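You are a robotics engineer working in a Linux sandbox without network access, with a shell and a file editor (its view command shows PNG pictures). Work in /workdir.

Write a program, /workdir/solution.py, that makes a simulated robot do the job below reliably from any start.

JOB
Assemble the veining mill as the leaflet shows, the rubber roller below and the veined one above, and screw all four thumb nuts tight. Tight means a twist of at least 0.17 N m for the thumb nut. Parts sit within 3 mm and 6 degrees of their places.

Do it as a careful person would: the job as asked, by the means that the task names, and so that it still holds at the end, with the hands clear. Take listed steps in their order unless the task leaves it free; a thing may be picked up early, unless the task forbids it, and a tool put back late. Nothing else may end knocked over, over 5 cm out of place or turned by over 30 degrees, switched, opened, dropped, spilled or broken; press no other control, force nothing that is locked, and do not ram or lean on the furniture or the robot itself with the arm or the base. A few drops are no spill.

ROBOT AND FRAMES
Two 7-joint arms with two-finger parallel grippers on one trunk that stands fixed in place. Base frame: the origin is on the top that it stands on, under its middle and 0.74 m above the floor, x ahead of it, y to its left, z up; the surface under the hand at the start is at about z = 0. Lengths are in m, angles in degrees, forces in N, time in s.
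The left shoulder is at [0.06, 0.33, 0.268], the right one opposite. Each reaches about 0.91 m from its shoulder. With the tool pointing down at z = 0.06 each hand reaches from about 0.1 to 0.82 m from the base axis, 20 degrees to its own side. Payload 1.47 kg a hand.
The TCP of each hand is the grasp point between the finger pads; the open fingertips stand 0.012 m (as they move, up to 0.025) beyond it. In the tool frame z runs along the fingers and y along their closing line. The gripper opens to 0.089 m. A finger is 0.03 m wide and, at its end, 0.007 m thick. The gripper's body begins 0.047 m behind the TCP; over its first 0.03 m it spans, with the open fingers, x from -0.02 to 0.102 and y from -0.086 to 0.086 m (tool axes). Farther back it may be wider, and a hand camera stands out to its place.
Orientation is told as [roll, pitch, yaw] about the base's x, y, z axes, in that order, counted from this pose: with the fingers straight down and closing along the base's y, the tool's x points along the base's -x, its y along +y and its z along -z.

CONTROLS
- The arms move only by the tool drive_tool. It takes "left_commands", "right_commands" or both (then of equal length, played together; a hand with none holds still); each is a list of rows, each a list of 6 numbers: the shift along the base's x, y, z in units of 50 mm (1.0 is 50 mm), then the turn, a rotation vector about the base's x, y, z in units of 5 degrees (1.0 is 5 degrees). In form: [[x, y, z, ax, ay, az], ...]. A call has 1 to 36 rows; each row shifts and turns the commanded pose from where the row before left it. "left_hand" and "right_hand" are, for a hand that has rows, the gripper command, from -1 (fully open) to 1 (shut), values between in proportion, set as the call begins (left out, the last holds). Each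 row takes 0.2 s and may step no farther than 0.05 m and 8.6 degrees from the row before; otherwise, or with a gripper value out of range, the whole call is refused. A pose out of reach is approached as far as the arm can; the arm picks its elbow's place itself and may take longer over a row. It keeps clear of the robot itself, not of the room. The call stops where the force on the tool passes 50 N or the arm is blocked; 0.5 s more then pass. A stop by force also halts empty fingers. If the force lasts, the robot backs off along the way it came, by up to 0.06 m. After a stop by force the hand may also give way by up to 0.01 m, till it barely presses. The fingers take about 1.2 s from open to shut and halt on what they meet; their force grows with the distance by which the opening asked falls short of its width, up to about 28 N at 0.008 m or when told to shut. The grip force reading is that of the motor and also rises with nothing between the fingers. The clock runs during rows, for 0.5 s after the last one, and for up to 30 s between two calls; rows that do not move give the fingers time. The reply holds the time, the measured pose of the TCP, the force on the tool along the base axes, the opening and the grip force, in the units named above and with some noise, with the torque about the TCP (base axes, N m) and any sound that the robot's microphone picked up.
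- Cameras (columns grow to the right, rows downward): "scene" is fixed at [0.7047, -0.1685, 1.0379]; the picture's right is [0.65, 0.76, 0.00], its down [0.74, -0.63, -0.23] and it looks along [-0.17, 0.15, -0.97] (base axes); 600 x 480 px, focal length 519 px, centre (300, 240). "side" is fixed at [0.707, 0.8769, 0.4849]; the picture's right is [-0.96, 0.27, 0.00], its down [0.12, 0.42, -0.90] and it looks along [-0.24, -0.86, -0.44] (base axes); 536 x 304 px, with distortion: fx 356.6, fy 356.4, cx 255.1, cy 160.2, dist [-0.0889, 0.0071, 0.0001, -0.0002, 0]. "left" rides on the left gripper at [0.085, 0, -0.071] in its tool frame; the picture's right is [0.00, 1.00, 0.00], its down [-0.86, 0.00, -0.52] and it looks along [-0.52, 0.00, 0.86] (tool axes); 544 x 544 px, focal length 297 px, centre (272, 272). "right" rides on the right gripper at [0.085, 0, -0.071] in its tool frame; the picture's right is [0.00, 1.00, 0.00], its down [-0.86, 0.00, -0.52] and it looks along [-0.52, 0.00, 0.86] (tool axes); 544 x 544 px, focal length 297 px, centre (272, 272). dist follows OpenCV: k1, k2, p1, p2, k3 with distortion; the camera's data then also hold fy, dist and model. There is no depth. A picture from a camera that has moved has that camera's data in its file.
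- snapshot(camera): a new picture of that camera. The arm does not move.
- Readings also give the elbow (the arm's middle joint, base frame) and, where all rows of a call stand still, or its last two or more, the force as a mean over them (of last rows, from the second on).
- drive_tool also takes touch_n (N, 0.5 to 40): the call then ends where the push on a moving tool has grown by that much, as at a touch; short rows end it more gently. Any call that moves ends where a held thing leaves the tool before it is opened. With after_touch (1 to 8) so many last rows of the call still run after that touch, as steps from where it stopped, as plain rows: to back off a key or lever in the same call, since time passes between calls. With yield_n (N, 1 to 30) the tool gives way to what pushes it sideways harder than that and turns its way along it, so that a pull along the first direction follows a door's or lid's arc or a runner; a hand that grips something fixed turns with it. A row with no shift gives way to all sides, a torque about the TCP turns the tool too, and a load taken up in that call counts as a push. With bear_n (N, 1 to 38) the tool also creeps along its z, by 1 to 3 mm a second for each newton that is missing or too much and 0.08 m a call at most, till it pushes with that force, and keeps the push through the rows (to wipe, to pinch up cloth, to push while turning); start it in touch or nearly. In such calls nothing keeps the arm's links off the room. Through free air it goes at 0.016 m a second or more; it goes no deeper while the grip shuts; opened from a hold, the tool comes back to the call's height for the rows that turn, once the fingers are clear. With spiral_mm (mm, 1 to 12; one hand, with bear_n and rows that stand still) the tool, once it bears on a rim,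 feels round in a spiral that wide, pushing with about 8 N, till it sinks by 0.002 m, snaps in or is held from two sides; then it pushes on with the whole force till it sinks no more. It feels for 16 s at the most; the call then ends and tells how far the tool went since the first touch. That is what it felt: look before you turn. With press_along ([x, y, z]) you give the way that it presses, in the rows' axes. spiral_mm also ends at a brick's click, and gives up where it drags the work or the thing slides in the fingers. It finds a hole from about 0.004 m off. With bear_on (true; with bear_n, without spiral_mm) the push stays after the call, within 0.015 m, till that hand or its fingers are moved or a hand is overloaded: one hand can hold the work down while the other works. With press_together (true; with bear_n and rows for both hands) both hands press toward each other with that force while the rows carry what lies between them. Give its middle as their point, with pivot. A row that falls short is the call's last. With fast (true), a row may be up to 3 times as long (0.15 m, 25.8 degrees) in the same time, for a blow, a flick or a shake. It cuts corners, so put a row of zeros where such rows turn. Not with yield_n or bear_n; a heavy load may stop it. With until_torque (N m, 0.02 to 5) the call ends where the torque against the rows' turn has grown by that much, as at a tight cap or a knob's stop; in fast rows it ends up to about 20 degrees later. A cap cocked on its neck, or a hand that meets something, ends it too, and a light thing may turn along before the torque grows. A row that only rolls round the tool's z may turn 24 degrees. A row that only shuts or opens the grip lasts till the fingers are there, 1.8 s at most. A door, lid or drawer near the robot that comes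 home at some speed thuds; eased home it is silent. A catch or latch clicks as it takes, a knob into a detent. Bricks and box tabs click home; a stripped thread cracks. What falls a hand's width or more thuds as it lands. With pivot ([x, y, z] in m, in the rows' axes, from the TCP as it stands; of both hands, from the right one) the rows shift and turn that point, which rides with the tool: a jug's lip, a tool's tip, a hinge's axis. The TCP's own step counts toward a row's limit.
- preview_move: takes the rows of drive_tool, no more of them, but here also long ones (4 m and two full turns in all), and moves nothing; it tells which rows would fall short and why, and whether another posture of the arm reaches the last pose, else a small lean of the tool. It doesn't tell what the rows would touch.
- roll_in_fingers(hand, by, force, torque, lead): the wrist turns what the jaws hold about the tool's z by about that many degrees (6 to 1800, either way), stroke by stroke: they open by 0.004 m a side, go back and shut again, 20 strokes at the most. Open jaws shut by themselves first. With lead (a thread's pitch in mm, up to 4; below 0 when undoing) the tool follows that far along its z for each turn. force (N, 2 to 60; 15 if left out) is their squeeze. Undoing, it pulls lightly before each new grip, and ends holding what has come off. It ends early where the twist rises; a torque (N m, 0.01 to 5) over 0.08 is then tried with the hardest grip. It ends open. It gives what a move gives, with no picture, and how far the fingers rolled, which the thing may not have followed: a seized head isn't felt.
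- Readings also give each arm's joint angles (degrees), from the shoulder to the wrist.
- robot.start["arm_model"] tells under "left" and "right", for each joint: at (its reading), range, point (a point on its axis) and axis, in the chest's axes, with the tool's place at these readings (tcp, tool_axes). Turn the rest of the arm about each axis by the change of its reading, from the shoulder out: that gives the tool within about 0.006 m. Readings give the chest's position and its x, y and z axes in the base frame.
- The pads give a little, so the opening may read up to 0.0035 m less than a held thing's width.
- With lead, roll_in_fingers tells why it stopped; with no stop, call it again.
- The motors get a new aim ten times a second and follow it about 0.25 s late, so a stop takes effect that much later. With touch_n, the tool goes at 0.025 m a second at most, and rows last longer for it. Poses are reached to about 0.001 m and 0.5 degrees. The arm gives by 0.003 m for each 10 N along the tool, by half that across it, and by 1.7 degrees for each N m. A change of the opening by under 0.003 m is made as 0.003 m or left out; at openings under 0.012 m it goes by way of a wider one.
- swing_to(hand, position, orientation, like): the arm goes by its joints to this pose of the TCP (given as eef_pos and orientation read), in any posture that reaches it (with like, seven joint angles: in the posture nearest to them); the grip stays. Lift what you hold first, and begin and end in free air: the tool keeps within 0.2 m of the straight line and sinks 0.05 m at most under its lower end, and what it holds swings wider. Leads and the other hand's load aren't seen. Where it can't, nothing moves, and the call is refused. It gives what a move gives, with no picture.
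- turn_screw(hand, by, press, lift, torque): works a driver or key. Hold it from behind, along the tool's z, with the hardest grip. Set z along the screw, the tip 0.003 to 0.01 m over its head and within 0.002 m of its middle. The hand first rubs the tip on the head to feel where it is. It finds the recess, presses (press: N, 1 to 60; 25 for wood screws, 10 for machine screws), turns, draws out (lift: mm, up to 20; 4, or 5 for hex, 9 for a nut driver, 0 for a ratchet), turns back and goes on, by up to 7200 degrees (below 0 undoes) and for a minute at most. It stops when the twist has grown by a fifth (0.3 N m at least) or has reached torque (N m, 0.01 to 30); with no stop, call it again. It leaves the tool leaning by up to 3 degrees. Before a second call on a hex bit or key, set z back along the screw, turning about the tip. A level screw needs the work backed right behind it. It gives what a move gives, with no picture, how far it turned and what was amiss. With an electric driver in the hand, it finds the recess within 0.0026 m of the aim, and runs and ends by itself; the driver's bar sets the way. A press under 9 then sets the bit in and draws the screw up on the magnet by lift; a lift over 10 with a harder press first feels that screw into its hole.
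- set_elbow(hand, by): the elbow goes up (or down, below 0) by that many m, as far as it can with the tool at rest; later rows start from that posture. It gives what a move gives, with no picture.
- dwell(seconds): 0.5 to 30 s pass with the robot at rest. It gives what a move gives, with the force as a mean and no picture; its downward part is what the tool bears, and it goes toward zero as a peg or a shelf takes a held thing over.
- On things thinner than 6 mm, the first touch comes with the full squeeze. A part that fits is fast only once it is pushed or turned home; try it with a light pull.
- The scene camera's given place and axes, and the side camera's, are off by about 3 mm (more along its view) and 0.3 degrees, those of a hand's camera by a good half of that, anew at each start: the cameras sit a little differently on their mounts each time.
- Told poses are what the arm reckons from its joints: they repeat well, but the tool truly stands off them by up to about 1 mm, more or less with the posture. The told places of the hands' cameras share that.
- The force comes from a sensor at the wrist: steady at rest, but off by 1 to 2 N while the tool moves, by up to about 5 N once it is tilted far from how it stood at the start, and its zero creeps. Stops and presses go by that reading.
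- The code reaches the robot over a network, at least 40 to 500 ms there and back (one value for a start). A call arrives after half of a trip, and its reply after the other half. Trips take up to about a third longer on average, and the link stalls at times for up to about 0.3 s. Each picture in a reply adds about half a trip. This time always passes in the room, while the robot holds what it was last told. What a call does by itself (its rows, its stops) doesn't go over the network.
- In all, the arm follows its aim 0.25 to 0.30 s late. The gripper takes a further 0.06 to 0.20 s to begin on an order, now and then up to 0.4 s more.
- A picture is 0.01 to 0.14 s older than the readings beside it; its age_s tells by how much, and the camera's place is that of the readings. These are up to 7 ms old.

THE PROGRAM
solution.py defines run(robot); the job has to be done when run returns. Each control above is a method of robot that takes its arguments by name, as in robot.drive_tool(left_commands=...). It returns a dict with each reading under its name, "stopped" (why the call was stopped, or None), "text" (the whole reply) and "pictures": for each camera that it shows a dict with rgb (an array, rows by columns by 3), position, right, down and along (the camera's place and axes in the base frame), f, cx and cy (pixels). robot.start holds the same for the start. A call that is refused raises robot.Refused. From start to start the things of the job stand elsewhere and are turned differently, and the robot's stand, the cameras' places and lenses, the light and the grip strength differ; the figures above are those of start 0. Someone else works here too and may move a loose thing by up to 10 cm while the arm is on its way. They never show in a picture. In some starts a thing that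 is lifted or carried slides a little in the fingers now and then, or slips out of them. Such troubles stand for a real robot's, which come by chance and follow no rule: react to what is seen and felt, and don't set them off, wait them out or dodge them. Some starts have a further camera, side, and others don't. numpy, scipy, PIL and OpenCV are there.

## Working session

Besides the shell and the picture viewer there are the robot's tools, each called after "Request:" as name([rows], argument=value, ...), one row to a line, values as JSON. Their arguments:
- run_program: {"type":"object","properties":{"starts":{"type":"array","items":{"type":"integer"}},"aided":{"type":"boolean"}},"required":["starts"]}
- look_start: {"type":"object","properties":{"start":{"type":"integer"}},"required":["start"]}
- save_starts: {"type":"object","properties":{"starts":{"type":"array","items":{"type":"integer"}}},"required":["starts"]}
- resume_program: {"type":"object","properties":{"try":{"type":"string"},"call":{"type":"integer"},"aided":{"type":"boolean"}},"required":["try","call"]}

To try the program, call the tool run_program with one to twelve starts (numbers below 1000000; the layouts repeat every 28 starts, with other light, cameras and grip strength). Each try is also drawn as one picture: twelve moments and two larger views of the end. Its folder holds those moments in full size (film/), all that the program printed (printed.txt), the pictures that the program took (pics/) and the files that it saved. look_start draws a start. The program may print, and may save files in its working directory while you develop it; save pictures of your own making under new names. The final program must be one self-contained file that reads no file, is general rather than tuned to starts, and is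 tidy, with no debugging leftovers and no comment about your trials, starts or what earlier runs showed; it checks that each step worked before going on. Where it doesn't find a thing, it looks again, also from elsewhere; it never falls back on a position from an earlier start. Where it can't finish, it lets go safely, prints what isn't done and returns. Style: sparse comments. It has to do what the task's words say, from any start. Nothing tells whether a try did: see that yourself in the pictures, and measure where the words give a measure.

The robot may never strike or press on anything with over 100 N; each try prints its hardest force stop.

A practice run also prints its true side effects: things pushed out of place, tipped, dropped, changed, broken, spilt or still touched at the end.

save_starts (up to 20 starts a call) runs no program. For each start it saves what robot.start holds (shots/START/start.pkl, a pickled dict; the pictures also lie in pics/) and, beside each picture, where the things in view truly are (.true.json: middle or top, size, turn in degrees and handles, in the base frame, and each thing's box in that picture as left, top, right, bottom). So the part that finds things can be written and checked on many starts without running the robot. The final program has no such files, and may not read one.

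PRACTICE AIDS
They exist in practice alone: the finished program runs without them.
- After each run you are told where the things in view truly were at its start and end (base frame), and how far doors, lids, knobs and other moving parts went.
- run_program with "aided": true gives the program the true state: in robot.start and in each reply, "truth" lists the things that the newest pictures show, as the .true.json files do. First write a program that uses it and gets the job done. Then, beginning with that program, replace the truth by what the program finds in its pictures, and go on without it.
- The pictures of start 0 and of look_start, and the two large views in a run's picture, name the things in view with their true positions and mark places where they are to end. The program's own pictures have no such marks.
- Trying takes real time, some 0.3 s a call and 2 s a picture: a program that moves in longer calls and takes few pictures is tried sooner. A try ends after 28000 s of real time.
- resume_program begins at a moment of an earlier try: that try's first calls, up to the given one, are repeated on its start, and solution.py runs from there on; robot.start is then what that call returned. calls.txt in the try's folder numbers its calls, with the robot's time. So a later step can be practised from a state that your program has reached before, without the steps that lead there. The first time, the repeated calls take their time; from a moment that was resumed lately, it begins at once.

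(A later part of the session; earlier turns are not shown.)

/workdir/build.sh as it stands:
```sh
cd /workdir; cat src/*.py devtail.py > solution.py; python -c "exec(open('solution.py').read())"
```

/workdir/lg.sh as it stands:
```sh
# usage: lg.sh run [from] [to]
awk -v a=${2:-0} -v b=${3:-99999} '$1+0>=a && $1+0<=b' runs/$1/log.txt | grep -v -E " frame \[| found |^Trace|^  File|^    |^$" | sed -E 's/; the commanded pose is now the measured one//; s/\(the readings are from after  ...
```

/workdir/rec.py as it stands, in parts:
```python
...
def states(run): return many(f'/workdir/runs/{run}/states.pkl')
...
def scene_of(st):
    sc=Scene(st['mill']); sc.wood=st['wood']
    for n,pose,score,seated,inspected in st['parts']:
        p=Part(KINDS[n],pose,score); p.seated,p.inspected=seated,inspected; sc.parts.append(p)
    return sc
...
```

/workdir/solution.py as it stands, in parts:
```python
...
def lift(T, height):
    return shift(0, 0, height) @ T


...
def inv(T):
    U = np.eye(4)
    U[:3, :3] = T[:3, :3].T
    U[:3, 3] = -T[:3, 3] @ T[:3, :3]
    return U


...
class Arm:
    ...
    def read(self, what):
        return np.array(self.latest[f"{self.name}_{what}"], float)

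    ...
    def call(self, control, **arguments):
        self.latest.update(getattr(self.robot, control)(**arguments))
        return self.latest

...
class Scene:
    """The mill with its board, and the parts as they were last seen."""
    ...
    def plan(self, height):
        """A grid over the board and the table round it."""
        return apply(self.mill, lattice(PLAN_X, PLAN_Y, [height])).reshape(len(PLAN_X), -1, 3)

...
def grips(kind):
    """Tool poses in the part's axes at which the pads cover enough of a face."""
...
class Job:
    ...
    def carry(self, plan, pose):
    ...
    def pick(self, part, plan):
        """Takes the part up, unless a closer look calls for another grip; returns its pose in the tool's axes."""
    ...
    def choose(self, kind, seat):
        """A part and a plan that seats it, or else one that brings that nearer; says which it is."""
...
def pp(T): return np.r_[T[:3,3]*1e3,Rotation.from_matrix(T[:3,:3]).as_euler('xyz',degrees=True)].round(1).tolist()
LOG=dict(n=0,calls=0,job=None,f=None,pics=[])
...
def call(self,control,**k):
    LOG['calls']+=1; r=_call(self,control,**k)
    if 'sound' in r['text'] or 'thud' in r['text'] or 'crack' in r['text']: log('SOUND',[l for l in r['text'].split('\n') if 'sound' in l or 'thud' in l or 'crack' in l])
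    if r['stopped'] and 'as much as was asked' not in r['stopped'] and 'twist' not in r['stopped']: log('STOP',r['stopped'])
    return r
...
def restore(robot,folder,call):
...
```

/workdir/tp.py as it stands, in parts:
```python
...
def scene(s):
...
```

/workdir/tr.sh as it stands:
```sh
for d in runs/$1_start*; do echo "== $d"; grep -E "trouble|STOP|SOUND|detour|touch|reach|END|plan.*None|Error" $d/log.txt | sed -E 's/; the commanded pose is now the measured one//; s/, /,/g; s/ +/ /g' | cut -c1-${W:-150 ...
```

```bash
cd /workdir && W=170 sh tr.sh 036 | uniq -f2 -c | head -80; python slips.py 032 035 036 | tail -60
```

```text
      1 == runs/036_start112
      1  133 227.2 STOP stopped in row 7 (left hand): the held thing left the tool 
      1  133 227.2 trouble the arm was stopped on its way 
      1  216 400.0 STOP stopped in row 8 (left hand): the held thing left the tool 
      1  216 400.0 trouble the arm was stopped on its way 
      1  373 703.4 trouble the fingers missed the part 
      1  593 1097.8 STOP stopped in row 6 (left hand): the held thing left the tool 
      1  593 1097.8 trouble the arm was stopped on its way 
      1  665 1233.1 STOP stopped in row 11 (left hand): the held thing left the tool 
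      1  665 1233.1 trouble the arm was stopped on its way 
      1  758 1397.7 END [] 206.762852261 
      1 == runs/036_start124
      1  240 429.7 trouble the part is not where it was 
      1  261 470.8 SOUND ['heard: thud'] 
      1  261 470.8 STOP stopped in row 7 (right hand): the held thing left the tool 
      1  261 470.8 trouble the arm was stopped on its way 
      1  274 489.6 plan rubber roller False None 
      1  274 489.6 detour rubber roller 4 None 
      1  274 489.6 detour rubber roller 1 None 
      1  274 489.6 trouble there is no room to take the rubber roller 
      1  289 519.4 plan rubber roller False None 
      1  289 519.4 detour rubber roller 4 None 
      1  289 519.4 detour rubber roller 1 None 
      1  289 519.4 trouble there is no room to take the rubber roller 
      1  304 549.6 plan rubber roller False None 
      1  304 549.6 detour rubber roller 4 None 
      1  304 549.6 detour rubber roller 1 None 
      1  304 549.6 trouble there is no room to take the rubber roller 
      1  319 579.5 plan rubber roller False None 
      1  319 579.5 detour rubber roller 4 None 
      1  319 579.5 detour rubber roller 1 None 
      1  319 579.5 trouble there is no room to take the rubber roller 
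      1  334 609.6 plan rubber roller False None 
      1  334 609.6 detour rubber roller 4 None 
      1  334 609.6 detour rubber roller 1 None 
      1  334 609.6 trouble there is no room to take the rubber roller 
      1  349 639.4 plan rubber roller False None 
      1  349 639.4 detour rubber roller 4 None 
      1  349 639.4 detour rubber roller 1 None 
      1  349 639.4 trouble there is no room to take the rubber roller 
      1  364 668.8 plan rubber roller False None 
      1  364 668.8 detour rubber roller 4 None 
      1  364 668.8 detour rubber roller 1 None 
      1  364 668.8 trouble there is no room to take the rubber roller 
      1  379 700.3 plan rubber roller False None 
      1  379 700.3 detour rubber roller 4 None 
      1  379 700.3 detour rubber roller 1 None 
      1  379 700.3 trouble there is no room to take the rubber roller 
      1  394 730.2 plan rubber roller False None 
      1  394 730.2 detour rubber roller 4 None 
      1  394 730.2 detour rubber roller 1 None 
      1  394 730.2 trouble there is no room to take the rubber roller 
      1  409 759.8 plan rubber roller False None 
      1  409 759.8 detour rubber roller 4 None 
      1  409 759.8 detour rubber roller 1 None 
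      1  409 759.8 trouble there is no room to take the rubber roller 
      1  424 788.6 plan rubber roller False None 
      1  424 788.6 detour rubber roller 4 None 
      1  424 788.6 detour rubber roller 1 None 
      1  424 788.6 trouble there is no room to take the rubber roller 
      1  439 818.9 plan rubber roller False None 
      1  439 818.9 detour rubber roller 4 None 
      1  439 818.9 detour rubber roller 1 None 
      1  439 818.9 trouble there is no room to take the rubber roller 
      1  454 848.5 plan rubber roller False None 
      1  454 848.5 detour rubber roller 4 None 
      1  454 848.5 detour rubber roller 1 None 
      1  454 848.5 trouble there is no room to take the rubber roller 
      1  469 878.6 plan rubber roller False None 
      1  469 878.6 detour rubber roller 4 None 
      1  469 878.6 detour rubber roller 1 None 
      1  469 878.6 trouble there is no room to take the rubber roller 
      1  471 891.4 END ['1 x rubber roller not fitted','2 x middle bearing not fitted','1 x veined roller not fitted','2 x top bearing not fitted','2 x spring pad not fitted','2 
      1 == runs/036_start126
      1  114 204.3 SOUND ['heard: thud'] 
      1  114 204.3 STOP stopped in row 6 (left hand): the held thing left the tool 
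      1  114 204.3 trouble the arm was stopped on its way 
      1  248 477.1 STOP stopped in row 6 (right hand): the held thing left the tool 
      1  248 477.1 trouble the arm was stopped on its way 
      1  292 562.5 SOUND ['heard: thud,thud'] 
bottom bearing  032_start129  dt 6.9 up 155 gone  89 at [425. 152.] w  0 -> [-2.  0.] d2 tilt 0
bottom bearing  032_start131  dt 2.2 up  78 gone   1 at [513. 128.] w  0 -> [1. 1.] d1 tilt 1
bottom bearing  036_start112  dt 2.5 up  84 gone   0 at [560. 425.] w  0 -> [-6. 56.] d56 tilt 90
bottom bearing  036_start112  dt 4.4 up  82 gone 138 at [562.  62.] w  0 -> [29. 45.] d53 tilt 33
bottom bearing  036_start127  dt 2.3 up  82 gone   1 at [566. 150.] w  0 -> [ -2. -10.] d11 tilt 0
bottom bearing  036_start127  dt 5.2 up  82 gone 232 at [557. 114.] w  0 -> [ 8. 35.] d36 tilt 0
feed plate      035_start124  dt 2.3 up  79 gone   1 at [550. -27.] w 12 -> [-13. -10.] d17 tilt 68
feed plate      036_start126  dt 7.3 up 138 gone 230 at [ 420. -129.] w 33 -> [-14.   1.] d14 tilt 70
middle bearing  032_start130  dt 1.5 up  43 gone   1 at [457. 402.] w  0 -> [-0.  5.] d5 tilt 0
middle bearing  032_start135  dt 2.5 up  87 gone   1 at [627.  60.] w  0 -> [-21.   2.] d21 tilt 0
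middle bearing  036_start126  dt 3.8 up  84 gone  69 at [583.  53.] w  0 -> [-129.  196.] d234 tilt 0
rubber roller   032_start131  dt 1.9 up  59 gone   1 at [ 598. -163.] w 12 -> [0. 0.] d0 tilt 0
rubber roller   032_start131  dt 2.2 up  84 gone   1 at [ 599. -161.] w 18 -> [-0. -2.] d2 tilt 0
rubber roller   036_start124  dt 7.5 up 156 gone 145 at [546.  19.] w  6 -> [-35.  -1.] d35 tilt 0
rubber roller   036_start126  dt 1.9 up  59 gone   1 at [ 610. -161.] w  0 -> [-10.  -1.] d10 tilt 0
spring pad      032_start136  dt 4.3 up  61 gone 343 at [544. -31.] w  0 -> [ 8. 26.] d27 tilt 2
thumb nut       032_start130  dt 1.8 up  42 gone   1 at [299. 358.] w  0 -> [-2.  2.] d3 tilt 3
thumb nut       032_start131  dt 3.5 up  64 gone  93 at [517. 201.] w  0 -> [-16.  60.] d62 tilt 3
thumb nut       035_start112  dt 4.1 up  69 gone 241 at [477. 186.] w  0 -> [35. 11.] d37 tilt 0
thumb nut       036_start112  dt 2.5 up  61 gone   0 at [315. 365.] w  0 -> [-5.  1.] d5 tilt 2
thumb nut       036_start112  dt 4.6 up  61 gone 190 at [497. 169.] w  0 -> [19. 20.] d28 tilt 91
thumb nut       036_start137  dt 5.7 up  60 gone 266 at [562.  91.] w  0 -> [ 6. 39.] d39 tilt 3
top bearing     032_start129  dt 4.0 up  64 gone 221 at [557.  26.] w  0 -> [-41.  32.] d52 tilt 149
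top bearing     032_start135  dt 6.4 up 147 gone 210 at [543. -29.] w  0 -> [ 71. -22.] d75 tilt 1
top bearing     036_start132  dt 2.2 up  81 gone   1 at [398. 150.] w  0 -> [ 17. -10.] d19 tilt 5
top bearing     036_start137  dt 6.9 up 134 gone 191 at [493. 151.] w  0 -> [11. 29.] d31 tilt 159
veined roller   032_start114  dt 3.6 up  76 gone  48 at [ 490. -289.] w 14 -> [  8. -10.] d13 tilt 5
veined roller   032_start131  dt 4.0 up  93 gone 175 at [ 485. -208.] w  0 -> [-30. -31.] d43 tilt 4
veined roller   032_start139  dt 3.6 up  78 gone  32 at [ 405. -230.] w  0 -> [-11.  -2.] d11 tilt 5
veined roller   036_start137  dt 4.2 up  57 gone 136 at [ 512. -150.] w  0 -> [-13. -20.] d24 tilt 4
yoke bar        032_start114  dt 3.2 up 158 gone   1 at [335. 182.] w  0 -> [15.  2.] d15 tilt 2
yoke bar        032_start136  dt 1.8 up  49 gone   0 at [438. 279.] w  0 -> [5. 7.] d9 tilt 1
yoke bar        032_start139  dt 6.4 up  97 gone 385 at [572.  95.] w  0 -> [-14.  30.] d33 tilt 1
```

```bash
cd /workdir && W=200 sh lg.sh 036_start112 330 420; cat src/c_view.py | head -5; cat slips.py rec.py
```

```text
 335 637.3 in hand [-0,0,-0] [-0.2 -0.23 0.75] 0.58 <o019>
 336 639.5 lag [-0.1 -0.5] 
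 338 645.5 down False height 26.9 stop 26.8 [ 0.1 -0. ] [0.1 0.5] [ 0.6 0.2 -1.9] 
 342 649.1 seated [-0.2,0.1,0.2,-0,-0,-0.3] 0.54 <o020>
 342 649.1 ===== middle bearing [-58. 0. 40.] 
 342 649.1 plan middle bearing True ('left',0,0.04,[392.8,202.5,63,180,-0,9.2],[-0,-0,54,-180,0,-90],[424.8,-37.7,102.5,-180,-0,-0.1]) 
 348 657.3 hover [ 0.0004 -0.0003 -0. ] 0.2 0.65 <o021>
 350 662.9 gripped 0.024 27.7 [0.1,-0.2,0.4,-0.1,0.1,0.2] [-0.2 -0.4 0.4] 
 350 662.9 legs [[543.4,96.1,145.4,-180,-0,-0.1],[424.8,-37.7,218,-180,-0,-0.1]] 
 357 674.0 in hand [-0,-0,0] [-0. 0.13 0.44] 0.63 <o022>
 358 676.0 lag [-0.3 -0.3] 
 360 683.0 down False height 0.4 stop 0.0 [ 0.3 -0.6] [ 0.7 -0.3] [-0.9 0.2 3.4] 
 364 687.1 seated [0.1,-0,-0.4,0.3,0.2,0.7] 0.53 <o023>
 364 687.1 ===== middle bearing [58. 0. 40.] 
 364 687.1 plan middle bearing True ('left',0,0.04,[367.8,407.6,63,180,0,34.7],[-0,-0,54,-180,0,-90],[424.9,78.3,102.5,-180,-0,-0.1]) 
 369 695.1 hover [ 0.0003 -0.0007 -0. ] 0.2 0.66 <o024>
 371 700.6 gripped 0.0 22.5 [0.2,0.2,0.1,0,-0.1,-0.1] [-0.3 -0.6 0.7] 
 373 703.4 trouble the fingers missed the part 
 395 741.5 inspect middle bearing [0.3918 0.3207 0.0296] 0 0.6 
 395 741.5 plan middle bearing True ('left',0,0.04,[391.8,320.7,63,180,-0,34.7],[0,0,54,180,0,90],[424.9,78.3,102.5,-180,-0,-0.1]) 
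 400 752.6 hover [ 0.0005 0. -0. ] 0.5 0.65 <o025>
 402 758.2 gripped 0.024 28.6 [-0.1,-0.1,-0.1,-0.1,0,-0.1] [ 0. -0.6 0.5] 
 402 758.2 legs [[425,151.8,145.4,-180,-0,-0.1],[424.9,78.3,218,-180,-0,-0.1]] 
 409 769.3 in hand [-0,-0,0] [-0.01 0.13 3.19] 0.59 <o026>
 410 771.3 lag [0. 1.1] 
 412 778.5 down False height 0.7 stop 0.0 [0.8 0.5] [ 0.7 -0.5] [-1.4 0.8 4.8] 
 416 783.3 seated [0.2,0.3,0.7,0,0.4,-0] 0.44 <o027>
 416 783.3 ===== veined roller [ 0. 0. 82.] 
 416 783.3 plan veined roller True ('right',0.1,0.056,[626.4,-236.9,47.4,-180,-3.7,102.5],[0,-0,16.1,180,0,-0],[424.8,20.3,106.6,180,-0,89.9]) 

# ---------------------------------------------------------------- pictures and edge fitting

class View:
    """A picture with its camera. mount is a one-item list: the hand camera's measured offset from its told place."""
import re,glob,sys,numpy as np
rows=[]
for d in sorted(sum((glob.glob(f'runs/{r}_*') for r in sys.argv[1:]),[])):
    L=open(d+'/log.txt').read().split('\n')
    for i,l in enumerate(L):
        if ' carry stopped' in l and 'left the tool' in l:
            tool=np.array(eval(re.search(r'(\[.*\])',l)[1])); w=float(l.split()[-1])
            j=max(k for k in range(i) if re.search(r' (plan|detour) .*\(',L[k])); name=' '.join(L[j].split()[3:5]); grip=eval(L[j][L[j].index('('):])
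            g=max(k for k in range(i) if ' gripped ' in L[k]); dt=float(l.split()[1])-float(L[g].split()[1])
            pick=np.array([x for x in grip if isinstance(x,list)][0]); best=None
            for m in L[i:]:
                if '=====' in m or ' hover ' in m: break
                r=re.search(r'(inspect|found) '+name+r' \[(.*)\] (\d+)',m)
                if r:
                    P=np.array(r[2].split(),float)*1e3; dd=np.linalg.norm(P[:2]-tool[:2])
                    if best is None or dd<best[0]: best=(dd,P,int(r[3]))
            rows.append((name,f"{d[5:]:13s} dt{dt:4.1f} up{tool[2]-pick[2]:4.0f} gone{np.linalg.norm(tool[:2]-pick[:2]):4.0f} at {tool[:2].round()} w{w*1e3:3.0f} -> "+(f"{(best[1][:2]-tool[:2]).round()} d{best[0]:.0f} tilt {best[2]}" if best else 'LOST')))
for r in sorted(rows): print(f'{r[0]:15s}',r[1])
exec(open('/workdir/dev.py').read())
def pp(T): return np.r_[T[:3,3]*1e3,Rotation.from_matrix(T[:3,:3]).as_euler('xyz',degrees=True)].round(1).tolist()
def many(path):
    out=[]
    with open(path,'rb') as f:
        while True:
            try: out.append(pickle.load(f))
            except EOFError: return out
def states(run): return many(f'/workdir/runs/{run}/states.pkl')
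def views(run,calls=None,mounts=None):
    out=[]
    for r in many(f'/workdir/runs/{run}/views.pkl'):
        if calls is not None and not calls(r['call']): continue
        p=dict(r['pic']); p['rgb']=cv2.imdecode(p['rgb'],1)
        v=View(p,mounts[r['hand']] if mounts else [r['mount']]); v.tool=r['tool']; v.screens=hand_screens(v.tool,r['width']); v.call=r['call']; v.hand=r['hand']; v.width=r['width']; out.append(v)
    return out
KINDS={k.name:k for k in LEAFLET_ORDER}
def scene_of(st):
    sc=Scene(st['mill']); sc.wood=st['wood']
    for n,pose,score,seated,inspected in st['parts']:
        p=Part(KINDS[n],pose,score); p.seated,p.inspected=seated,inspected; sc.parts.append(p)
    return sc
def arms_of(s):
    class R: pass
    r=R(); r.start=pickle.load(open(f'/workdir/shots/{s}/start.pkl','rb')); l=dict(r.start)
    return [Arm(r,n,l) for n in('left','right')]
```

```bash
cd /workdir && W=220 sh lg.sh 036_start126 225 320; sed -n 283,295p runs/036_start126/calls.txt | cut -c1-250; python -c "import mujoco" 
```

```text
 227 438.0 seated [-0.6,0.2,3.6,-0.1,-0.6,-1.5] 0.18 <o016>
 239 455.2 seated again [0.2,-0.2,1.2,0.2,1.1,-0.2] [0.36,0.36,0.36,0.21,0.24,-0.08,-0.08,-0.08,0.08,-0.29,-0.29,-0.29,-0.29,-0.35,-0.33,-0.31,-0.32,-0.32,-0.36,-0.3,-0.31,-0.29] <o017>
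 239 455.2 ===== rubber roller [ 0. 0. 40.] 
 239 455.2 plan rubber roller True ('right',6.8,0.056,[610.1,-161,48.5,-180,0.1,119.7],[-0,0,20.1,180,0,180],[425.1,19.7,95.4,180,-0,89.9]) 
 245 469.7 hover [-0.0003 -0.0004 0. ] 0.1 0.56 <o018>
 247 475.2 gripped 0.0395 28.0 [-0,0.2,0.2,0,0.1,0.1] [-0.4 -0.3 0.1] 
 247 475.2 legs [[545.4,19.5,132.6,180,-0,89.9],[425.1,19.7,204.1,180,-0,89.9]] 
 248 477.1 STOP stopped in row 6 (right hand): the held thing left the tool 
 248 477.1 carry stopped in row 6 (right hand): the held thing left the tool [609.5,-161,107.3,-180,0,119.6] 0.0 
 248 477.1 trouble the arm was stopped on its way 
 261 497.3 inspect rubber roller [ 0.5994 -0.1622 0.0288] 0 0.54 
 261 497.3 plan rubber roller True ('right',7,0.056,[599.3,-162.1,48.9,180,-0.2,-59.8],[-0,0,20.1,180,0,180],[425.1,19.7,95.4,180,-0,89.9]) 
 266 511.7 hover [-0. -0. 0.] 0.0 0.57 <o019>
 268 517.8 gripped 0.0395 27.3 [-0.3,-0.7,0.1,-0,-0.2,0.1] [ 0.2 0.2 -0.6] 
 268 517.8 legs [[545.4,19.5,132.6,180,-0,89.9],[425.1,19.7,204.1,180,-0,89.9]] 
 275 530.9 in hand [-0,-0.2,0] [ 0.18 -0.19 -0.11] 0.56 <o020>
 276 533.0 lag [0.9 0.8] 
 278 538.9 down False height 26.3 stop 26.8 [0.5 0.7] [-0.3 -0. ] [ 0.3 0.6 -2.2] 
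 282 542.9 seated [-0.1,-0.4,0.1,-0,-0,0.1] 0.53 <o021>
 282 542.9 ===== middle bearing [-58. 0. 40.] 
 282 542.9 plan middle bearing True ('left',0.1,0.04,[616.5,113.8,63,180,-0,-2.7],[-0,-0,54,-180,0,-90],[425.1,-38.3,102.5,-180,-0,-0.1]) 
 288 553.0 hover [-0.0002 -0.0007 -0. ] 0.3 0.51 <o022>
 290 558.7 gripped 0.0239 28.0 [0.5,-0.4,-0.7,0.2,0,0.1] [ 0.1 -0.1 0.6] 
 290 558.7 legs [[493.4,-111.9,146.4,-180,-0,-0.1],[425.1,-38.3,218,-180,-0,-0.1]] 
 292 562.5 SOUND ['heard: thud,thud'] 
 292 562.5 STOP stopped in row 4 (left hand): the held thing left the tool 
 292 562.5 carry stopped in row 4 (left hand): the held thing left the tool [583.4,53.2,146.7,-179.8,0,-2.2] 0.0 
 292 562.5 trouble the arm was stopped on its way 
283 545.0 s drive_tool
284 546.9 s swing_to
285 549.7 s swing_to
286 551.8 s drive_tool
287 553.0 s dwell
288 553.4 s snapshot
289 557.2 s drive_tool
290 558.7 s drive_tool
291 561.0 s drive_tool
292 562.5 s drive_tool
293 563.9 s drive_tool
294 565.0 s drive_tool
295 566.1 s drive_tool
```

```bash
cd /workdir && W=170 sh tr.sh 036 | sed -n '/036_start126/,$p' | grep -v -E "plan|no middle|detour" | uniq -f2 -c | head -60
```

```text
      1 == runs/036_start126
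      1  114 204.3 SOUND ['heard: thud'] 
      1  114 204.3 STOP stopped in row 6 (left hand): the held thing left the tool 
      1  114 204.3 trouble the arm was stopped on its way 
      1  248 477.1 STOP stopped in row 6 (right hand): the held thing left the tool 
      1  248 477.1 trouble the arm was stopped on its way 
      1  292 562.5 SOUND ['heard: thud,thud'] 
      1  292 562.5 STOP stopped in row 4 (left hand): the held thing left the tool 
      1  292 562.5 trouble the arm was stopped on its way 
      1 1379 2468.5 END ['1 x middle bearing not fitted','1 x veined roller not fitted','2 x top bearing not fitted','2 x spring pad not fitted','2 x yoke bar not fitted','4 x th
      1 == runs/036_start127
      1  142 231.3 SOUND ['heard: thud'] 
      1  142 231.3 STOP stopped in row 13 (left hand): the held thing left the tool 
      1  142 231.3 trouble the arm was stopped on its way 
      1  174 292.2 STOP stopped in row 7 (left hand): the held thing left the tool 
      1  174 292.2 trouble the arm was stopped on its way 
      1  624 1079.4 END [] 149.90678358 
      1 == runs/036_start128
      1  143 229.7 trouble the part is not where it was 
      1  611 1040.7 END [] 149.138895085 
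      1 == runs/036_start132
      1  191 347.3 trouble the part is not where it was 
      1  348 640.8 STOP stopped in row 8 (right hand): the held thing left the tool 
      1  348 640.8 trouble the arm was stopped on its way 
      1  580 1058.1 END [] 132.428348359 
      1 == runs/036_start137
      2  152 275.0 trouble the part is not where it was 
      1  300 568.5 STOP stopped in row 8 (right hand): the held thing left the tool 
      1  300 568.5 trouble the arm was stopped on its way 
      1  392 744.3 STOP stopped in row 7 (left hand): the held thing left the tool 
      1  392 744.3 trouble the arm was stopped on its way 
      1  629 1189.4 STOP stopped in row 14 (left hand): the held thing left the tool 
      1  629 1189.4 trouble the arm was stopped on its way 
      1  781 1479.0 END [] 170.707307431 
      1 == runs/036_start138
      1  90 153.6 trouble the fingers missed the part 
      1  272 503.6 trouble the part is not where it was 
      1  605 1123.6 END [] 133.293814009 
```

```bash
cd /workdir && cat > probe1.py <<'EOF'
def main(robot):
    job=LOG['job']=restore(robot,FOLDER,CALL)
    kind=KIND; part,plan,direct=job.choose(kind,kind.seats[sum(p.seated and p.kind is kind for p in job.scene.parts)])
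    if SOFT:
        _g=Arm.grip
        Arm.grip=lambda s,w:_g(s,w or plan.width-SOFT)
    held=job.pick(part,plan); arm=plan.arm
    print('grip',arm.width,arm.read('grasp_force'))
    try: job.carry(plan,lift(plan.goal,kind.entry+0.012)); print('no slip')
    except Trouble: print('slip',job.latest['text'][:700])
    arm.call('dwell',seconds=2); print(arm.width,arm.read('grasp_force'))
EOF
sh build.sh; (cat probe1.py; echo "FOLDER,CALL,KIND,SOFT='036_start126',282,MIDDLE,0") >> solution.py
python - <<'EOF'
exec(open('/workdir/rec.py').read())
st=[s for s in states('036_start126') if s['calls']<=282][-1]
for p in scene_of(st).parts:
    if not p.seated: print(p.kind.name,(p.centre*1e3).round(),round(p.tilt))
EOF
```

```text
veined roller [ 378. -255.   31.] 5
middle bearing [616. 114.  30.] 0
middle bearing [454. 249.  30.] 0
spring pad [575. 245.  15.] 0
spring pad [531. 204.  15.] 0
top bearing [ 323. -105.   20.] 0
top bearing [559. 432.  16.] 25
thumb nut [632. 347.  16.] 4
thumb nut [429. 344.  17.] 0
thumb nut [481. 426.  17.] 7
thumb nut [415. 438.  12.] 59
yoke bar [573. 163.  14.] 0
yoke bar [348. 318.  13.] 8
```

Request:
resume_program(try="036_start126", call=282)

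```text
start 126: the program ran to its end; ended at 566 s after 13 calls; force stops 0; side effects: mill mid0 on the floor; picture: runs/037_start126/film.png
truly, at the start (base frame, m): feed plate middle [0.376, -0.168, 0.036], turned 94.0 degrees; bottom bearing middle [0.398, 0.19, 0.022], turned -11.0 degrees; middle bearing middle [0.616, 0.114, 0.03], turned 87.0 degrees; top bearing middle [0.322, -0.105, 0.02], turned -157.0 degrees; spring pad middle [0.575, 0.245, 0.015], turned -137.0 degrees; yoke bar middle [0.349, 0.317, 0.014], turned 111.0 degrees; feed plate middle [0.634, -0.036, 0.036], turned -93.0 degrees; bottom bearing middle [0.324, 0.136, 0.022], turned -127.0 degrees; middle bearing middle [0.454, 0.249, 0.03], turned 144.0 degrees; top bearing middle [0.559, 0.432, 0.017], turned 21.0 degrees; spring pad middle [0.531, 0.204, 0.015], turned 93.0 degrees; yoke bar middle [0.572, 0.163, 0.014], turned -86.0 degrees; rubber roller middle [0.609, -0.161, 0.029], turned -60.0 degrees; veined roller middle [0.377, -0.255, 0.033], turned -175.0 degrees; thumb nut middle [0.428, 0.344, 0.017], turned 169.0 degrees; thumb nut middle [0.48, 0.427, 0.017], turned 93.0 degrees
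truly, at the end (base frame, m): feed plate middle [0.469, 0.02, 0.05], turned 90.0 degrees; bottom bearing middle [0.425, -0.038, 0.036], turned -90.0 degrees; middle bearing middle [0.632, 0.133, -0.728], turned 44.0 degrees; top bearing middle [0.322, -0.105, 0.02], turned -157.0 degrees; spring pad middle [0.575, 0.245, 0.015], turned -137.0 degrees; yoke bar middle [0.349, 0.317, 0.014], turned 111.0 degrees; feed plate middle [0.381, 0.02, 0.05], turned 90.0 degrees; bottom bearing middle [0.425, 0.078, 0.036], turned 90.0 degrees; middle bearing middle [0.454, 0.249, 0.03], turned 144.0 degrees; top bearing middle [0.559, 0.432, 0.017], turned 21.0 degrees; spring pad middle [0.531, 0.204, 0.015], turned 93.0 degrees; yoke bar middle [0.572, 0.163, 0.014], turned -86.0 degrees; rubber roller middle [0.424, 0.02, 0.049], turned 90.0 degrees; veined roller middle [0.377, -0.255, 0.033], turned -175.0 degrees; thumb nut middle [0.428, 0.344, 0.017], turned 169.0 degrees; thumb nut middle [0.48, 0.427, 0.017], turned 93.0 degrees
grip 0.0239 28.1
slip clock: 563.5
left_eef_pos: [0.5837, 0.0536, 0.147]
left_orientation: [-0.3, 0.1, 177.8]
left_ft_force: [0.3, 0.2, 0.5]
left_wrist_torque: [-0.03, 0.04, -0.02]
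left_gripper_width: 0.0
left_grasp_force: 22.9
left_joint angles: [25.7, 27.7, 2.7, 93.1, -1.8, 59.2, 26.8]
left_elbow: [0.2239, 0.248, 0.5031]
right_eef_pos: [0.3703, -0.3295, 0.3203]
right_orientation: [0.0, -0.1, -180.0]
right_ft_force: [0.4, 0.3, -0.8]
right_wrist_torque: [-0.05, 0.06, 0.0]
right_gripper_width: 0.046
right_grasp_force: 0.1
right_joint angles: [0.0, -33.0, 0.1, 131.7, 0.0, 81.4, 0.1]
right_elbow: [-0.055, -0.3301, 0.542]
left joints allow a turn about the tool's z of: [230.0, -160.0]
chest position: [0.0001, 0.0001,
0.0 22.8
```

```bash
cd /workdir && sed -i "s/print('slip',job.latest\['text'\]\[:700\])/print('slip',pp(arm.pose),[l for l in job.latest['text'].split('\\\\n') if 'heard' in l])/" probe1.py && sh build.sh; (cat probe1.py; echo "FOLDER,CALL,KIND,SOFT='036_start126',282,MIDDLE,0.002") >> solution.py; tail -5 solution.py; cat runs/037_start126/calls.txt | tail -8
```

```text
    print('grip',arm.width,arm.read('grasp_force'))
    try: job.carry(plan,lift(plan.goal,kind.entry+0.012)); print('no slip')
    except Trouble: print('slip',pp(arm.pose),[l for l in job.latest['text'].split('\n') if 'heard' in l])
    arm.call('dwell',seconds=2); print(arm.width,arm.read('grasp_force'))
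FOLDER,CALL,KIND,SOFT='036_start126',282,MIDDLE,0.002
288 552.9 s drive_tool
289 554.0 s dwell
290 554.3 s snapshot
291 558.2 s drive_tool
292 559.8 s drive_tool
293 562.0 s drive_tool
294 563.5 s drive_tool
295 566.2 s dwell
```

Request:
resume_program(try="036_start126", call=282)

```text
start 126: the program ran to its end; ended at 572 s after 16 calls; force stops 0; side effects: mill mid0 is still touched; picture: runs/038_start126/film.png
truly, at the start (base frame, m): feed plate middle [0.376, -0.168, 0.036], turned 94.0 degrees; bottom bearing middle [0.398, 0.19, 0.022], turned -11.0 degrees; middle bearing middle [0.616, 0.114, 0.03], turned 87.0 degrees; top bearing middle [0.322, -0.105, 0.02], turned -157.0 degrees; spring pad middle [0.575, 0.245, 0.015], turned -137.0 degrees; yoke bar middle [0.349, 0.317, 0.014], turned 111.0 degrees; feed plate middle [0.634, -0.036, 0.036], turned -93.0 degrees; bottom bearing middle [0.324, 0.136, 0.022], turned -127.0 degrees; middle bearing middle [0.454, 0.249, 0.03], turned 144.0 degrees; top bearing middle [0.559, 0.432, 0.017], turned 21.0 degrees; spring pad middle [0.531, 0.204, 0.015], turned 93.0 degrees; yoke bar middle [0.572, 0.163, 0.014], turned -86.0 degrees; rubber roller middle [0.609, -0.161, 0.029], turned -60.0 degrees; veined roller middle [0.377, -0.255, 0.033], turned -175.0 degrees; thumb nut middle [0.428, 0.344, 0.017], turned 169.0 degrees; thumb nut middle [0.48, 0.427, 0.017], turned 93.0 degrees
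truly, at the end (base frame, m): feed plate middle [0.469, 0.02, 0.05], turned 90.0 degrees; bottom bearing middle [0.425, -0.038, 0.036], turned -90.0 degrees; middle bearing middle [0.425, -0.038, 0.153], turned 90.0 degrees; top bearing middle [0.322, -0.105, 0.02], turned -157.0 degrees; spring pad middle [0.575, 0.245, 0.015], turned -137.0 degrees; yoke bar middle [0.349, 0.317, 0.014], turned 111.0 degrees; feed plate middle [0.381, 0.02, 0.05], turned 90.0 degrees; bottom bearing middle [0.425, 0.078, 0.036], turned 90.0 degrees; middle bearing middle [0.454, 0.249, 0.03], turned 144.0 degrees; top bearing middle [0.559, 0.432, 0.017], turned 21.0 degrees; spring pad middle [0.531, 0.204, 0.015], turned 93.0 degrees; yoke bar middle [0.572, 0.163, 0.014], turned -86.0 degrees; rubber roller middle [0.424, 0.02, 0.049], turned 90.0 degrees; veined roller middle [0.377, -0.255, 0.033], turned -175.0 degrees; thumb nut middle [0.428, 0.344, 0.017], turned 169.0 degrees; thumb nut middle [0.48, 0.427, 0.017], turned 93.0 degrees
grip 0.0239 16.6
no slip
0.0239 16.8
```

```bash
cd /workdir && sh build.sh; (cat probe1.py; echo "FOLDER,CALL,KIND,SOFT='036_start126',282,MIDDLE,0.008") >> solution.py
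```

```text
(no output)
```

Request:
resume_program(try="036_start126", call=282)

```text
start 126: the program ran to its end; ended at 572 s after 16 calls; force stops 0; side effects: mill mid0 is still touched; picture: runs/039_start126/film.png
truly, at the start (base frame, m): feed plate middle [0.376, -0.168, 0.036], turned 94.0 degrees; bottom bearing middle [0.398, 0.19, 0.022], turned -11.0 degrees; middle bearing middle [0.616, 0.114, 0.03], turned 87.0 degrees; top bearing middle [0.322, -0.105, 0.02], turned -157.0 degrees; spring pad middle [0.575, 0.245, 0.015], turned -137.0 degrees; yoke bar middle [0.349, 0.317, 0.014], turned 111.0 degrees; feed plate middle [0.634, -0.036, 0.036], turned -93.0 degrees; bottom bearing middle [0.324, 0.136, 0.022], turned -127.0 degrees; middle bearing middle [0.454, 0.249, 0.03], turned 144.0 degrees; top bearing middle [0.559, 0.432, 0.017], turned 21.0 degrees; spring pad middle [0.531, 0.204, 0.015], turned 93.0 degrees; yoke bar middle [0.572, 0.163, 0.014], turned -86.0 degrees; rubber roller middle [0.609, -0.161, 0.029], turned -60.0 degrees; veined roller middle [0.377, -0.255, 0.033], turned -175.0 degrees; thumb nut middle [0.428, 0.344, 0.017], turned 169.0 degrees; thumb nut middle [0.48, 0.427, 0.017], turned 93.0 degrees
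truly, at the end (base frame, m): feed plate middle [0.469, 0.02, 0.05], turned 90.0 degrees; bottom bearing middle [0.425, -0.038, 0.036], turned -90.0 degrees; middle bearing middle [0.425, -0.038, 0.152], turned 90.0 degrees; top bearing middle [0.322, -0.105, 0.02], turned -157.0 degrees; spring pad middle [0.575, 0.245, 0.015], turned -137.0 degrees; yoke bar middle [0.349, 0.317, 0.014], turned 111.0 degrees; feed plate middle [0.381, 0.02, 0.05], turned 90.0 degrees; bottom bearing middle [0.425, 0.078, 0.036], turned 90.0 degrees; middle bearing middle [0.454, 0.249, 0.03], turned 144.0 degrees; top bearing middle [0.559, 0.432, 0.017], turned 21.0 degrees; spring pad middle [0.531, 0.204, 0.015], turned 93.0 degrees; yoke bar middle [0.572, 0.163, 0.014], turned -86.0 degrees; rubber roller middle [0.424, 0.02, 0.049], turned 90.0 degrees; veined roller middle [0.377, -0.255, 0.033], turned -175.0 degrees; thumb nut middle [0.428, 0.344, 0.017], turned 169.0 degrees; thumb nut middle [0.48, 0.427, 0.017], turned 93.0 degrees
grip 0.0239 22.6
no slip
0.0239 22.6
```

```bash
cd /workdir && cat > probe1.py <<'EOF'
def main(robot):
    job=LOG['job']=restore(robot,FOLDER,CALL)
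    kind=KIND
    if DEPTH: kind.depth=DEPTH; grips.cache_clear()
    part,plan,direct=job.choose(kind,kind.seats[sum(p.seated and p.kind is kind for p in job.scene.parts)])
    if LOW: Scene.clutter=lambda s,but: LOW
    held=job.pick(part,plan); arm=plan.arm
    print('grip',arm.width,arm.read('grasp_force'),pp(inv(held)))
    try: job.carry(plan,lift(plan.goal,kind.entry+0.012)); print('no slip')
    except Trouble: print('slip',pp(arm.pose),[l for l in job.latest['text'].split('\n') if 'heard' in l])
    arm.call('dwell',seconds=2)
EOF
sh build.sh; (cat probe1.py; echo "FOLDER,CALL,KIND,LOW,DEPTH='036_start126',282,MIDDLE,0.008,0") >> solution.py
```

```text
(no output)
```

Request:
resume_program(try="036_start126", call=282)

```text
start 126: the program ran to its end; ended at 569 s after 14 calls; force stops 0; side effects: mill mid0 is still touched; picture: runs/040_start126/film.png
truly, at the start (base frame, m): feed plate middle [0.376, -0.168, 0.036], turned 94.0 degrees; bottom bearing middle [0.398, 0.19, 0.022], turned -11.0 degrees; middle bearing middle [0.616, 0.114, 0.03], turned 87.0 degrees; top bearing middle [0.322, -0.105, 0.02], turned -157.0 degrees; spring pad middle [0.575, 0.245, 0.015], turned -137.0 degrees; yoke bar middle [0.349, 0.317, 0.014], turned 111.0 degrees; feed plate middle [0.634, -0.036, 0.036], turned -93.0 degrees; bottom bearing middle [0.324, 0.136, 0.022], turned -127.0 degrees; middle bearing middle [0.454, 0.249, 0.03], turned 144.0 degrees; top bearing middle [0.559, 0.432, 0.017], turned 21.0 degrees; spring pad middle [0.531, 0.204, 0.015], turned 93.0 degrees; yoke bar middle [0.572, 0.163, 0.014], turned -86.0 degrees; rubber roller middle [0.609, -0.161, 0.029], turned -60.0 degrees; veined roller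 middle [0.377, -0.255, 0.033], turned -175.0 degrees; thumb nut middle [0.428, 0.344, 0.017], turned 169.0 degrees; thumb nut middle [0.48, 0.427, 0.017], turned 93.0 degrees
truly, at the end (base frame, m): feed plate middle [0.469, 0.02, 0.05], turned 90.0 degrees; bottom bearing middle [0.425, -0.038, 0.036], turned -90.0 degrees; middle bearing middle [0.425, -0.038, 0.153], turned 90.0 degrees; top bearing middle [0.322, -0.105, 0.02], turned -157.0 degrees; spring pad middle [0.575, 0.245, 0.015], turned -137.0 degrees; yoke bar middle [0.349, 0.317, 0.014], turned 111.0 degrees; feed plate middle [0.381, 0.02, 0.05], turned 90.0 degrees; bottom bearing middle [0.425, 0.078, 0.036], turned 90.0 degrees; middle bearing middle [0.454, 0.249, 0.03], turned 144.0 degrees; top bearing middle [0.559, 0.432, 0.017], turned 21.0 degrees; spring pad middle [0.531, 0.204, 0.015], turned 93.0 degrees; yoke bar middle [0.572, 0.163, 0.014], turned -86.0 degrees; rubber roller middle [0.424, 0.02, 0.049], turned 90.0 degrees; veined roller middle [0.377, -0.255, 0.033], turned -175.0 degrees; thumb nut middle [0.428, 0.344, 0.017], turned 169.0 degrees; thumb nut middle [0.48, 0.427, 0.017], turned 93.0 degrees
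grip 0.0239 28.1 [-0.0, -0.2, 54.2, -180.0, 0.0, -90.0]
no slip
```

```bash
cd /workdir && cp -r src bak/src_036 && grep -A12 "===== veined" runs/036_start128/log.txt | cut -c1-200 | grep -E "down|grip|legs"; grep -A12 "===== rubber" runs/036_start128/log.txt | cut -c1-200 | grep -E "down|grip|legs"; cat dev.py; cat ed.py; for d in runs/036_start128 runs/036_start138; do grep -E "gripped|legs" $d/log.txt | grep legs | cut -c1-120; done
```

```text
 361  626.0 gripped 0.0395 24.0 [-0.3, -0.3, -0.1, 0.1, -0.1, 0.1] [-0.6 -0.1  0.6] 
 361  626.0 legs [[424.7, -194.3, 114.9, -180.0, 0.0, -90.0], [424.8, 20.2, 208.9, -180.0, 0.0, -90.0]] 
 371  647.1 down False height -0.4 stop 0.0 [-0.   0.4] [0.1 1.1] [-1.3 -0.6 -0.4] 
 237  398.6 gripped 0.0395 23.8 [-0.3, -0.0, 0.3, 0.1, -0.1, 0.0] [-0.4 -0.2  1. ] 
 237  398.6 legs [[545.0, 20.1, 133.3, 180.0, -0.0, 90.0], [424.8, 20.2, 204.1, 180.0, -0.0, 90.0]] 
 247  418.9 down False height 26.5 stop 26.8 [0.  0.4] [0.3 0.2] [-0.1  0.2 -1.7] 
import glob,json,pickle,time,sys,os
for f in sorted(glob.glob('/workdir/src/*.py')): exec(compile(open(f).read(),f,'exec'))
np.set_printoptions(precision=4,suppress=True,linewidth=170)
def loadpic(path):
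    c=json.load(open(path.replace('.png','.json')))
    c['rgb']=cv2.imread(path)[:,:,::-1].copy(); return c
def overlay(v,items,size=400,pad=1.25,screens=(),dots=True):
    uv=np.vstack([v.project(apply(T,s.hull)) for s,T in items]); c=(uv.min(0)+uv.max(0))/2; h=max((uv.max(0)-uv.min(0)).max()/2*pad,15)
    k=size/(2*h); M=np.array([[k,0,size/2-k*c[0]],[0,k,size/2-k*c[1]]])
    im=cv2.warpAffine(v.rgb[:,:,::-1].copy(),M,(size,size),flags=cv2.INTER_CUBIC)
    for s,T in items:
        P,_,_,con=s.outline(apply(inv(T),v.eye)); P=apply(T,P); ok=v.sees(P,screens)
        if dots:
          for q,cn in zip(v.project(P[ok])*k+M[:,2],con[ok]): cv2.circle(im,(int(q[0]*8),int(q[1]*8)),8,(255,0,255) if cn else (0,255,0),-1,cv2.LINE_AA,3)
    return im
def sheet(ims,cols,name='v/a.png'):
    ims=list(ims)
    while len(ims)%cols: ims.append(ims[0]*0)
    cv2.imwrite('/workdir/'+name,np.vstack([np.hstack(ims[i:i+cols]) for i in range(0,len(ims),cols)]))
def fit_dims(make,dims,pose,views,free=None,it=4,slack=(0.02,0.5),mount=None,screens=()):
    dims=dict(dims); free=free or list(dims)
    for k in range(it):
        sh=make(**dims); reach=[4,3,2,2,2,2][k]
        pose,sc=fit(sh,pose,views,(reach,2),slack,screens,mount)
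        others=[make(**{**dims,n:dims[n]+1e-5}) for n in free]
        for o in others: o.grid=sh.grid
        Js=[];E=[]
        for v in views:
            e=Edges(v,sh,pose,reach,screens)
            if not e.count: continue
            cols=[]
            for o in others:
                P=apply(pose,o.outline(apply(inv(pose),v.eye))[0])
                j=((e.points[:,None]-P[None])**2).sum(2).argmin(1); d=P[j]-e.points; d[np.linalg.norm(d,axis=1)>1e-6]=0
                cols.append((d*e.by_pose[:,:3]).sum(1)/1e-5)
            Js.append(np.hstack([e.by_pose,e.by_mount*(mount is not None),np.array(cols).T])); E.append(e)
        J=np.vstack(Js); sl=np.r_[slack[0]*np.ones(3),slack[1]*np.ones(3),np.repeat(mount or (1e-6,1e-6),3),np.ones(len(free))*2]; st=np.zeros(len(sl))
        for sigma in (reach*.6,reach*.5,reach*.4,reach*.3):
            aim,w,_=(np.concatenate(a) for a in zip(*(e.match(s@st,sigma) for e,s in zip(E,Js))))
            st=np.linalg.solve(J.T@(J*w[:,None])+np.diag(sl**-2.),J.T@(w*aim))
        pose=about(apply(pose,sh.mid),twist(st[:6]))@pose
        if mount: views[0].mount[0]=views[0].mount[0]@twist(st[6:12])
        for n,d in zip(free,st[12:]): dims[n]+=d
    print({k:round(float(v),2) for k,v in dims.items()},round(sc,3),pose[:3,3],Rotation.from_matrix(pose[:3,:3]).as_euler('xyz',degrees=True).round(2))
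    return make(**dims),pose
def joint(make,dims,groups,free=None,reaches=(4,3,2,2),slack=(0.02,0.5),mount=(0.003,0.005),viewslack=None,quiet=False):
    """groups: list of [pose, views]; each group has its own pose, mounts are shared by identity; dims shared"""
    dims=dict(dims); free=list(dims) if free is None else free
    mounts=[]
    for g in groups:
        for v in g[1]:
            if not any(v.mount is m for m in mounts): mounts.append(v.mount)
    nd,ng,nm=len(free),len(groups),len(mounts); n=nd+6*ng+6*nm
    sl=np.r_[np.ones(nd)*2,np.tile(np.r_[slack[0]*np.ones(3),slack[1]*np.ones(3)],ng),np.tile(np.repeat(mount or (1e-7,1e-7),3),nm)]
    for reach in reaches:
        sh=make(**dims); others=[make(**{**dims,k:dims[k]+1e-5}) for k in free]
        sh.hides(np.zeros((1,3)),np.ones(3))
        for o in others: o.grid=sh.grid
        E=[]
        for gi,(pose,views) in enumerate(groups):
            for v in views:
                e=Edges(v,sh,pose,reach)
                if not e.count: continue
                cols=[]; eye=apply(inv(pose),v.eye); loc=apply(inv(pose),e.points)
                from scipy.spatial import cKDTree
                for o in others:
                    P=o.points if not any(b.axis is not None for b in o.solids) else o.outline(eye)[0]
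                    d=P[cKDTree(P).query(loc)[1]]-loc; d[np.linalg.norm(d,axis=1)>1e-6]=0
                    cols.append(((d@pose[:3,:3].T)*e.by_pose[:,:3]).sum(1)/1e-5)
                mi=[v.mount is m for m in mounts].index(True)
                idx=np.r_[np.arange(nd),nd+6*gi+np.arange(6),nd+6*ng+6*mi+np.arange(6)]
                E.append((e,np.hstack([np.array(cols).T.reshape(e.count,-1),e.by_pose,e.by_mount]),idx))
        gone=np.zeros(n)
        if mount: gone[nd+6*ng:]=np.concatenate([untwist(m[0]) for m in mounts])
        st=np.zeros(n)
        for sigma in np.maximum(reach*np.array([.6,.5,.4,.33,.3]),0.6):
            H=np.diag(sl**-2.); b=-gone/sl**2
            for e,J,idx in E:
                aim,w,_=e.match(J@st[idx],sigma); w=w/(2*sigma)**2
                H[np.ix_(idx,idx)]+=J.T@(J*w[:,None]); b[idx]+=J.T@(w*aim)
            st=np.linalg.solve(H,b)
        sc=np.mean(np.concatenate([e.match(J@st[idx],0.9)[2] for e,J,idx in E]))
        for k,d in zip(free,st): dims[k]+=d
        for gi,g in enumerate(groups): g[0]=about(apply(g[0],sh.mid),twist(st[nd+6*gi:][:6]))@g[0]
        if mount:
            for mi,m in enumerate(mounts): m[0]=m[0]@twist(st[nd+6*ng+6*mi:][:6])
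    print({k:round(float(v),2) for k,v in dims.items()},round(sc,3))
    return make(**dims),dims
def pp(T): return np.r_[T[:3,3]*1e3,Rotation.from_matrix(T[:3,:3]).as_euler('xyz',degrees=True)].round(2)
def sub(f,a,b):
    f='/workdir/'+{'F':'src/f_find.py','G':'src/g_plan.py','A':'src/e_arm.py','H':'src/h_job.py','D':'src/d_parts.py','V':'src/c_view.py'}.get(f,f)
    s=open(f).read(); assert s.count(a)==1,(f,a,s.count(a)); open(f,'w').write(s.replace(a,b))
  89  140.1 legs [[550.2, 20.1, 153.0, -180.0, 5.0, -0.0], [473.8, 20.1, 223.8, -180.0, 5.0, -0.0]] 
 110  173.6 legs [[387.5, -128.0, 153.0, -180.0, -5.0, -0.0], [375.8, 20.2, 223.8, -180.0, -5.0, -0.0]] 
 172  284.5 legs [[493.1, -111.4, 134.1, -180.0, -0.0, -0.0], [424.8, -37.8, 205.0, -180.0, -0.0, -0.0]] 
 204  343.2 legs [[411.0, 151.7, 142.1, 180.0, 20.0, 180.0], [411.0, 78.2, 213.0, 180.0, 20.0, 180.0]] 
 237  398.6 legs [[545.0, 20.1, 133.3, 180.0, -0.0, 90.0], [424.8, 20.2, 204.1, 180.0, -0.0, 90.0]] 
 281  475.9 legs [[543.2, -55.8, 150.1, -180.0, -0.0, -0.0], [424.8, -37.8, 221.0, -180.0, -0.0, -0.0]] 
 313  544.9 legs [[421.1, 204.1, 151.6, 180.0, 40.0, -44.5]] 
 339  590.6 legs [[424.8, 151.7, 147.1, -180.0, -0.0, -0.0], [424.8, 78.2, 218.0, -180.0, -0.0, -0.0]] 
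 361  626.0 legs [[424.7, -194.3, 114.9, -180.0, 0.0, -90.0], [424.8, 20.2, 208.9, -180.0, 0.0, -90.0]] 
 382  664.8 legs [[438.5, -37.8, 198.0, -180.0, 20.0, -0.0]] 
 402  696.6 legs [[493.2, 151.6, 103.0, -180.0, -0.0, -0.0], [424.8, 78.2, 197.0, -180.0, -0.0, -0.0]] 
 423  727.9 legs [[533.7, 20.1, 99.0, -180.0, -0.0, -0.0], [424.8, -37.8, 194.0, -180.0, -0.0, -0.0]] 
 444  759.8 legs [[487.7, 148.1, 99.0, -180.0, -0.0, -0.0], [424.8, 78.2, 194.0, -180.0, -0.0, -0.0]] 
 476  807.7 legs [[561.2, -54.1, 97.9, -180.0, -0.0, -0.0], [424.8, -37.8, 194.0, -180.0, -0.0, -0.0]] 
 497  844.9 legs [[503.6, 148.6, 97.5, -180.0, -0.0, -0.0], [424.8, 78.2, 194.0, -180.0, -0.0, -0.0]] 
 518  878.5 legs [[537.0, 20.1, 100.0, -180.0, 0.0, -90.0], [450.8, -37.8, 194.0, -180.0, 0.0, -90.0]] 
 543  920.5 legs [[537.0, -15.0, 100.0, -180.0, -0.0, -0.0], [398.8, -37.8, 194.0, -180.0, -0.0, -0.0]] 
 568  964.7 legs [[489.6, 151.4, 100.0, -180.0, 0.0, -90.0], [450.8, 78.2, 194.0, -180.0, 0.0, -90.0]] 
 593 1008.2 legs [[398.8, 78.2, 194.0, -180.0, 0.0, -90.0]] 
 120  235.3 legs [[533.1, -104.6, 150.9, -180.0, -50.0, -116.1]] 
 147  291.9 legs [[550.8, 19.5, 152.7, -180.0, 5.0, -0.0], [474.4, 19.6, 223.8, -180.0, 5.0, -0.0]] 
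 169  329.6 legs [[388.0, -128.6, 152.7, 180.0, 5.0, 180.0], [376.4, 19.6, 223.8, 180.0, 5.0, 180.0]] 
 220  412.8 legs [[543.8, -56.4, 133.8, -180.0, -0.0, -0.0], [425.3, -38.4, 205.0, -180.0, -0.0, -0.0]] 
 252  468.7 legs [[425.4, 151.1, 133.8, -180.0, -0.0, -0.0], [425.4, 77.6, 205.0, -180.0, -0.0, -0.0]] 
 290  542.8 legs [[545.6, 19.5, 132.9, 180.0, -0.0, 90.0], [425.4, 19.6, 204.1, 180.0, -0.0, 90.0]] 
 312  583.5 legs [[543.9, 19.5, 146.8, -180.0, -0.0, -0.0], [425.3, -38.4, 218.0, -180.0, -0.0, -0.0]] 
 333  621.9 legs [[425.4, 151.1, 146.8, -180.0, -0.0, -0.0], [425.4, 77.6, 218.0, -180.0, -0.0, -0.0]] 
 355  664.5 legs [[425.4, 21.3, 212.3, -180.0, -5.0, -90.0]] 
 375  706.9 legs [[543.8, -56.4, 103.0, -180.0, -0.0, -0.0], [425.3, -38.4, 197.0, -180.0, -0.0, -0.0]] 
 396  742.6 legs [[493.9, 151.1, 103.0, -180.0, -0.0, -0.0], [425.4, 77.6, 197.0, -180.0, -0.0, -0.0]] 
 418  780.5 legs [[425.3, -38.4, 194.0, -180.0, -0.0, -0.0]] 
 438  817.0 legs [[433.7, 77.6, 194.0, -180.0, 10.0, -0.0]] 
 457  848.3 legs [[561.8, -54.7, 97.5, -180.0, -0.0, -0.0], [425.3, -38.4, 194.0, -180.0, -0.0, -0.0]] 
 478  887.1 legs [[504.2, 148.0, 97.5, -180.0, -0.0, -0.0], [425.4, 77.6, 194.0, -180.0, -0.0, -0.0]] 
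 510  942.2 legs [[537.6, -56.3, 101.9, -180.0, -0.0, -0.0], [451.3, -38.4, 195.9, -180.0, -0.0, -0.0]] 
 535  989.7 legs [[537.6, -56.3, 100.0, -180.0, -0.0, -0.0], [399.3, -38.4, 194.0, -180.0, -0.0, -0.0]] 
 560 1042.1 legs [[492.0, 150.8, 100.0, -180.0, 5.0, -0.0], [453.2, 77.6, 194.0, -180.0, 5.0, -0.0]] 
 585 1088.2 legs [[490.3, 150.8, 100.0, -180.0, -0.0, -0.0], [399.4, 77.6, 194.0, -180.0, -0.0, -0.0]] 
```

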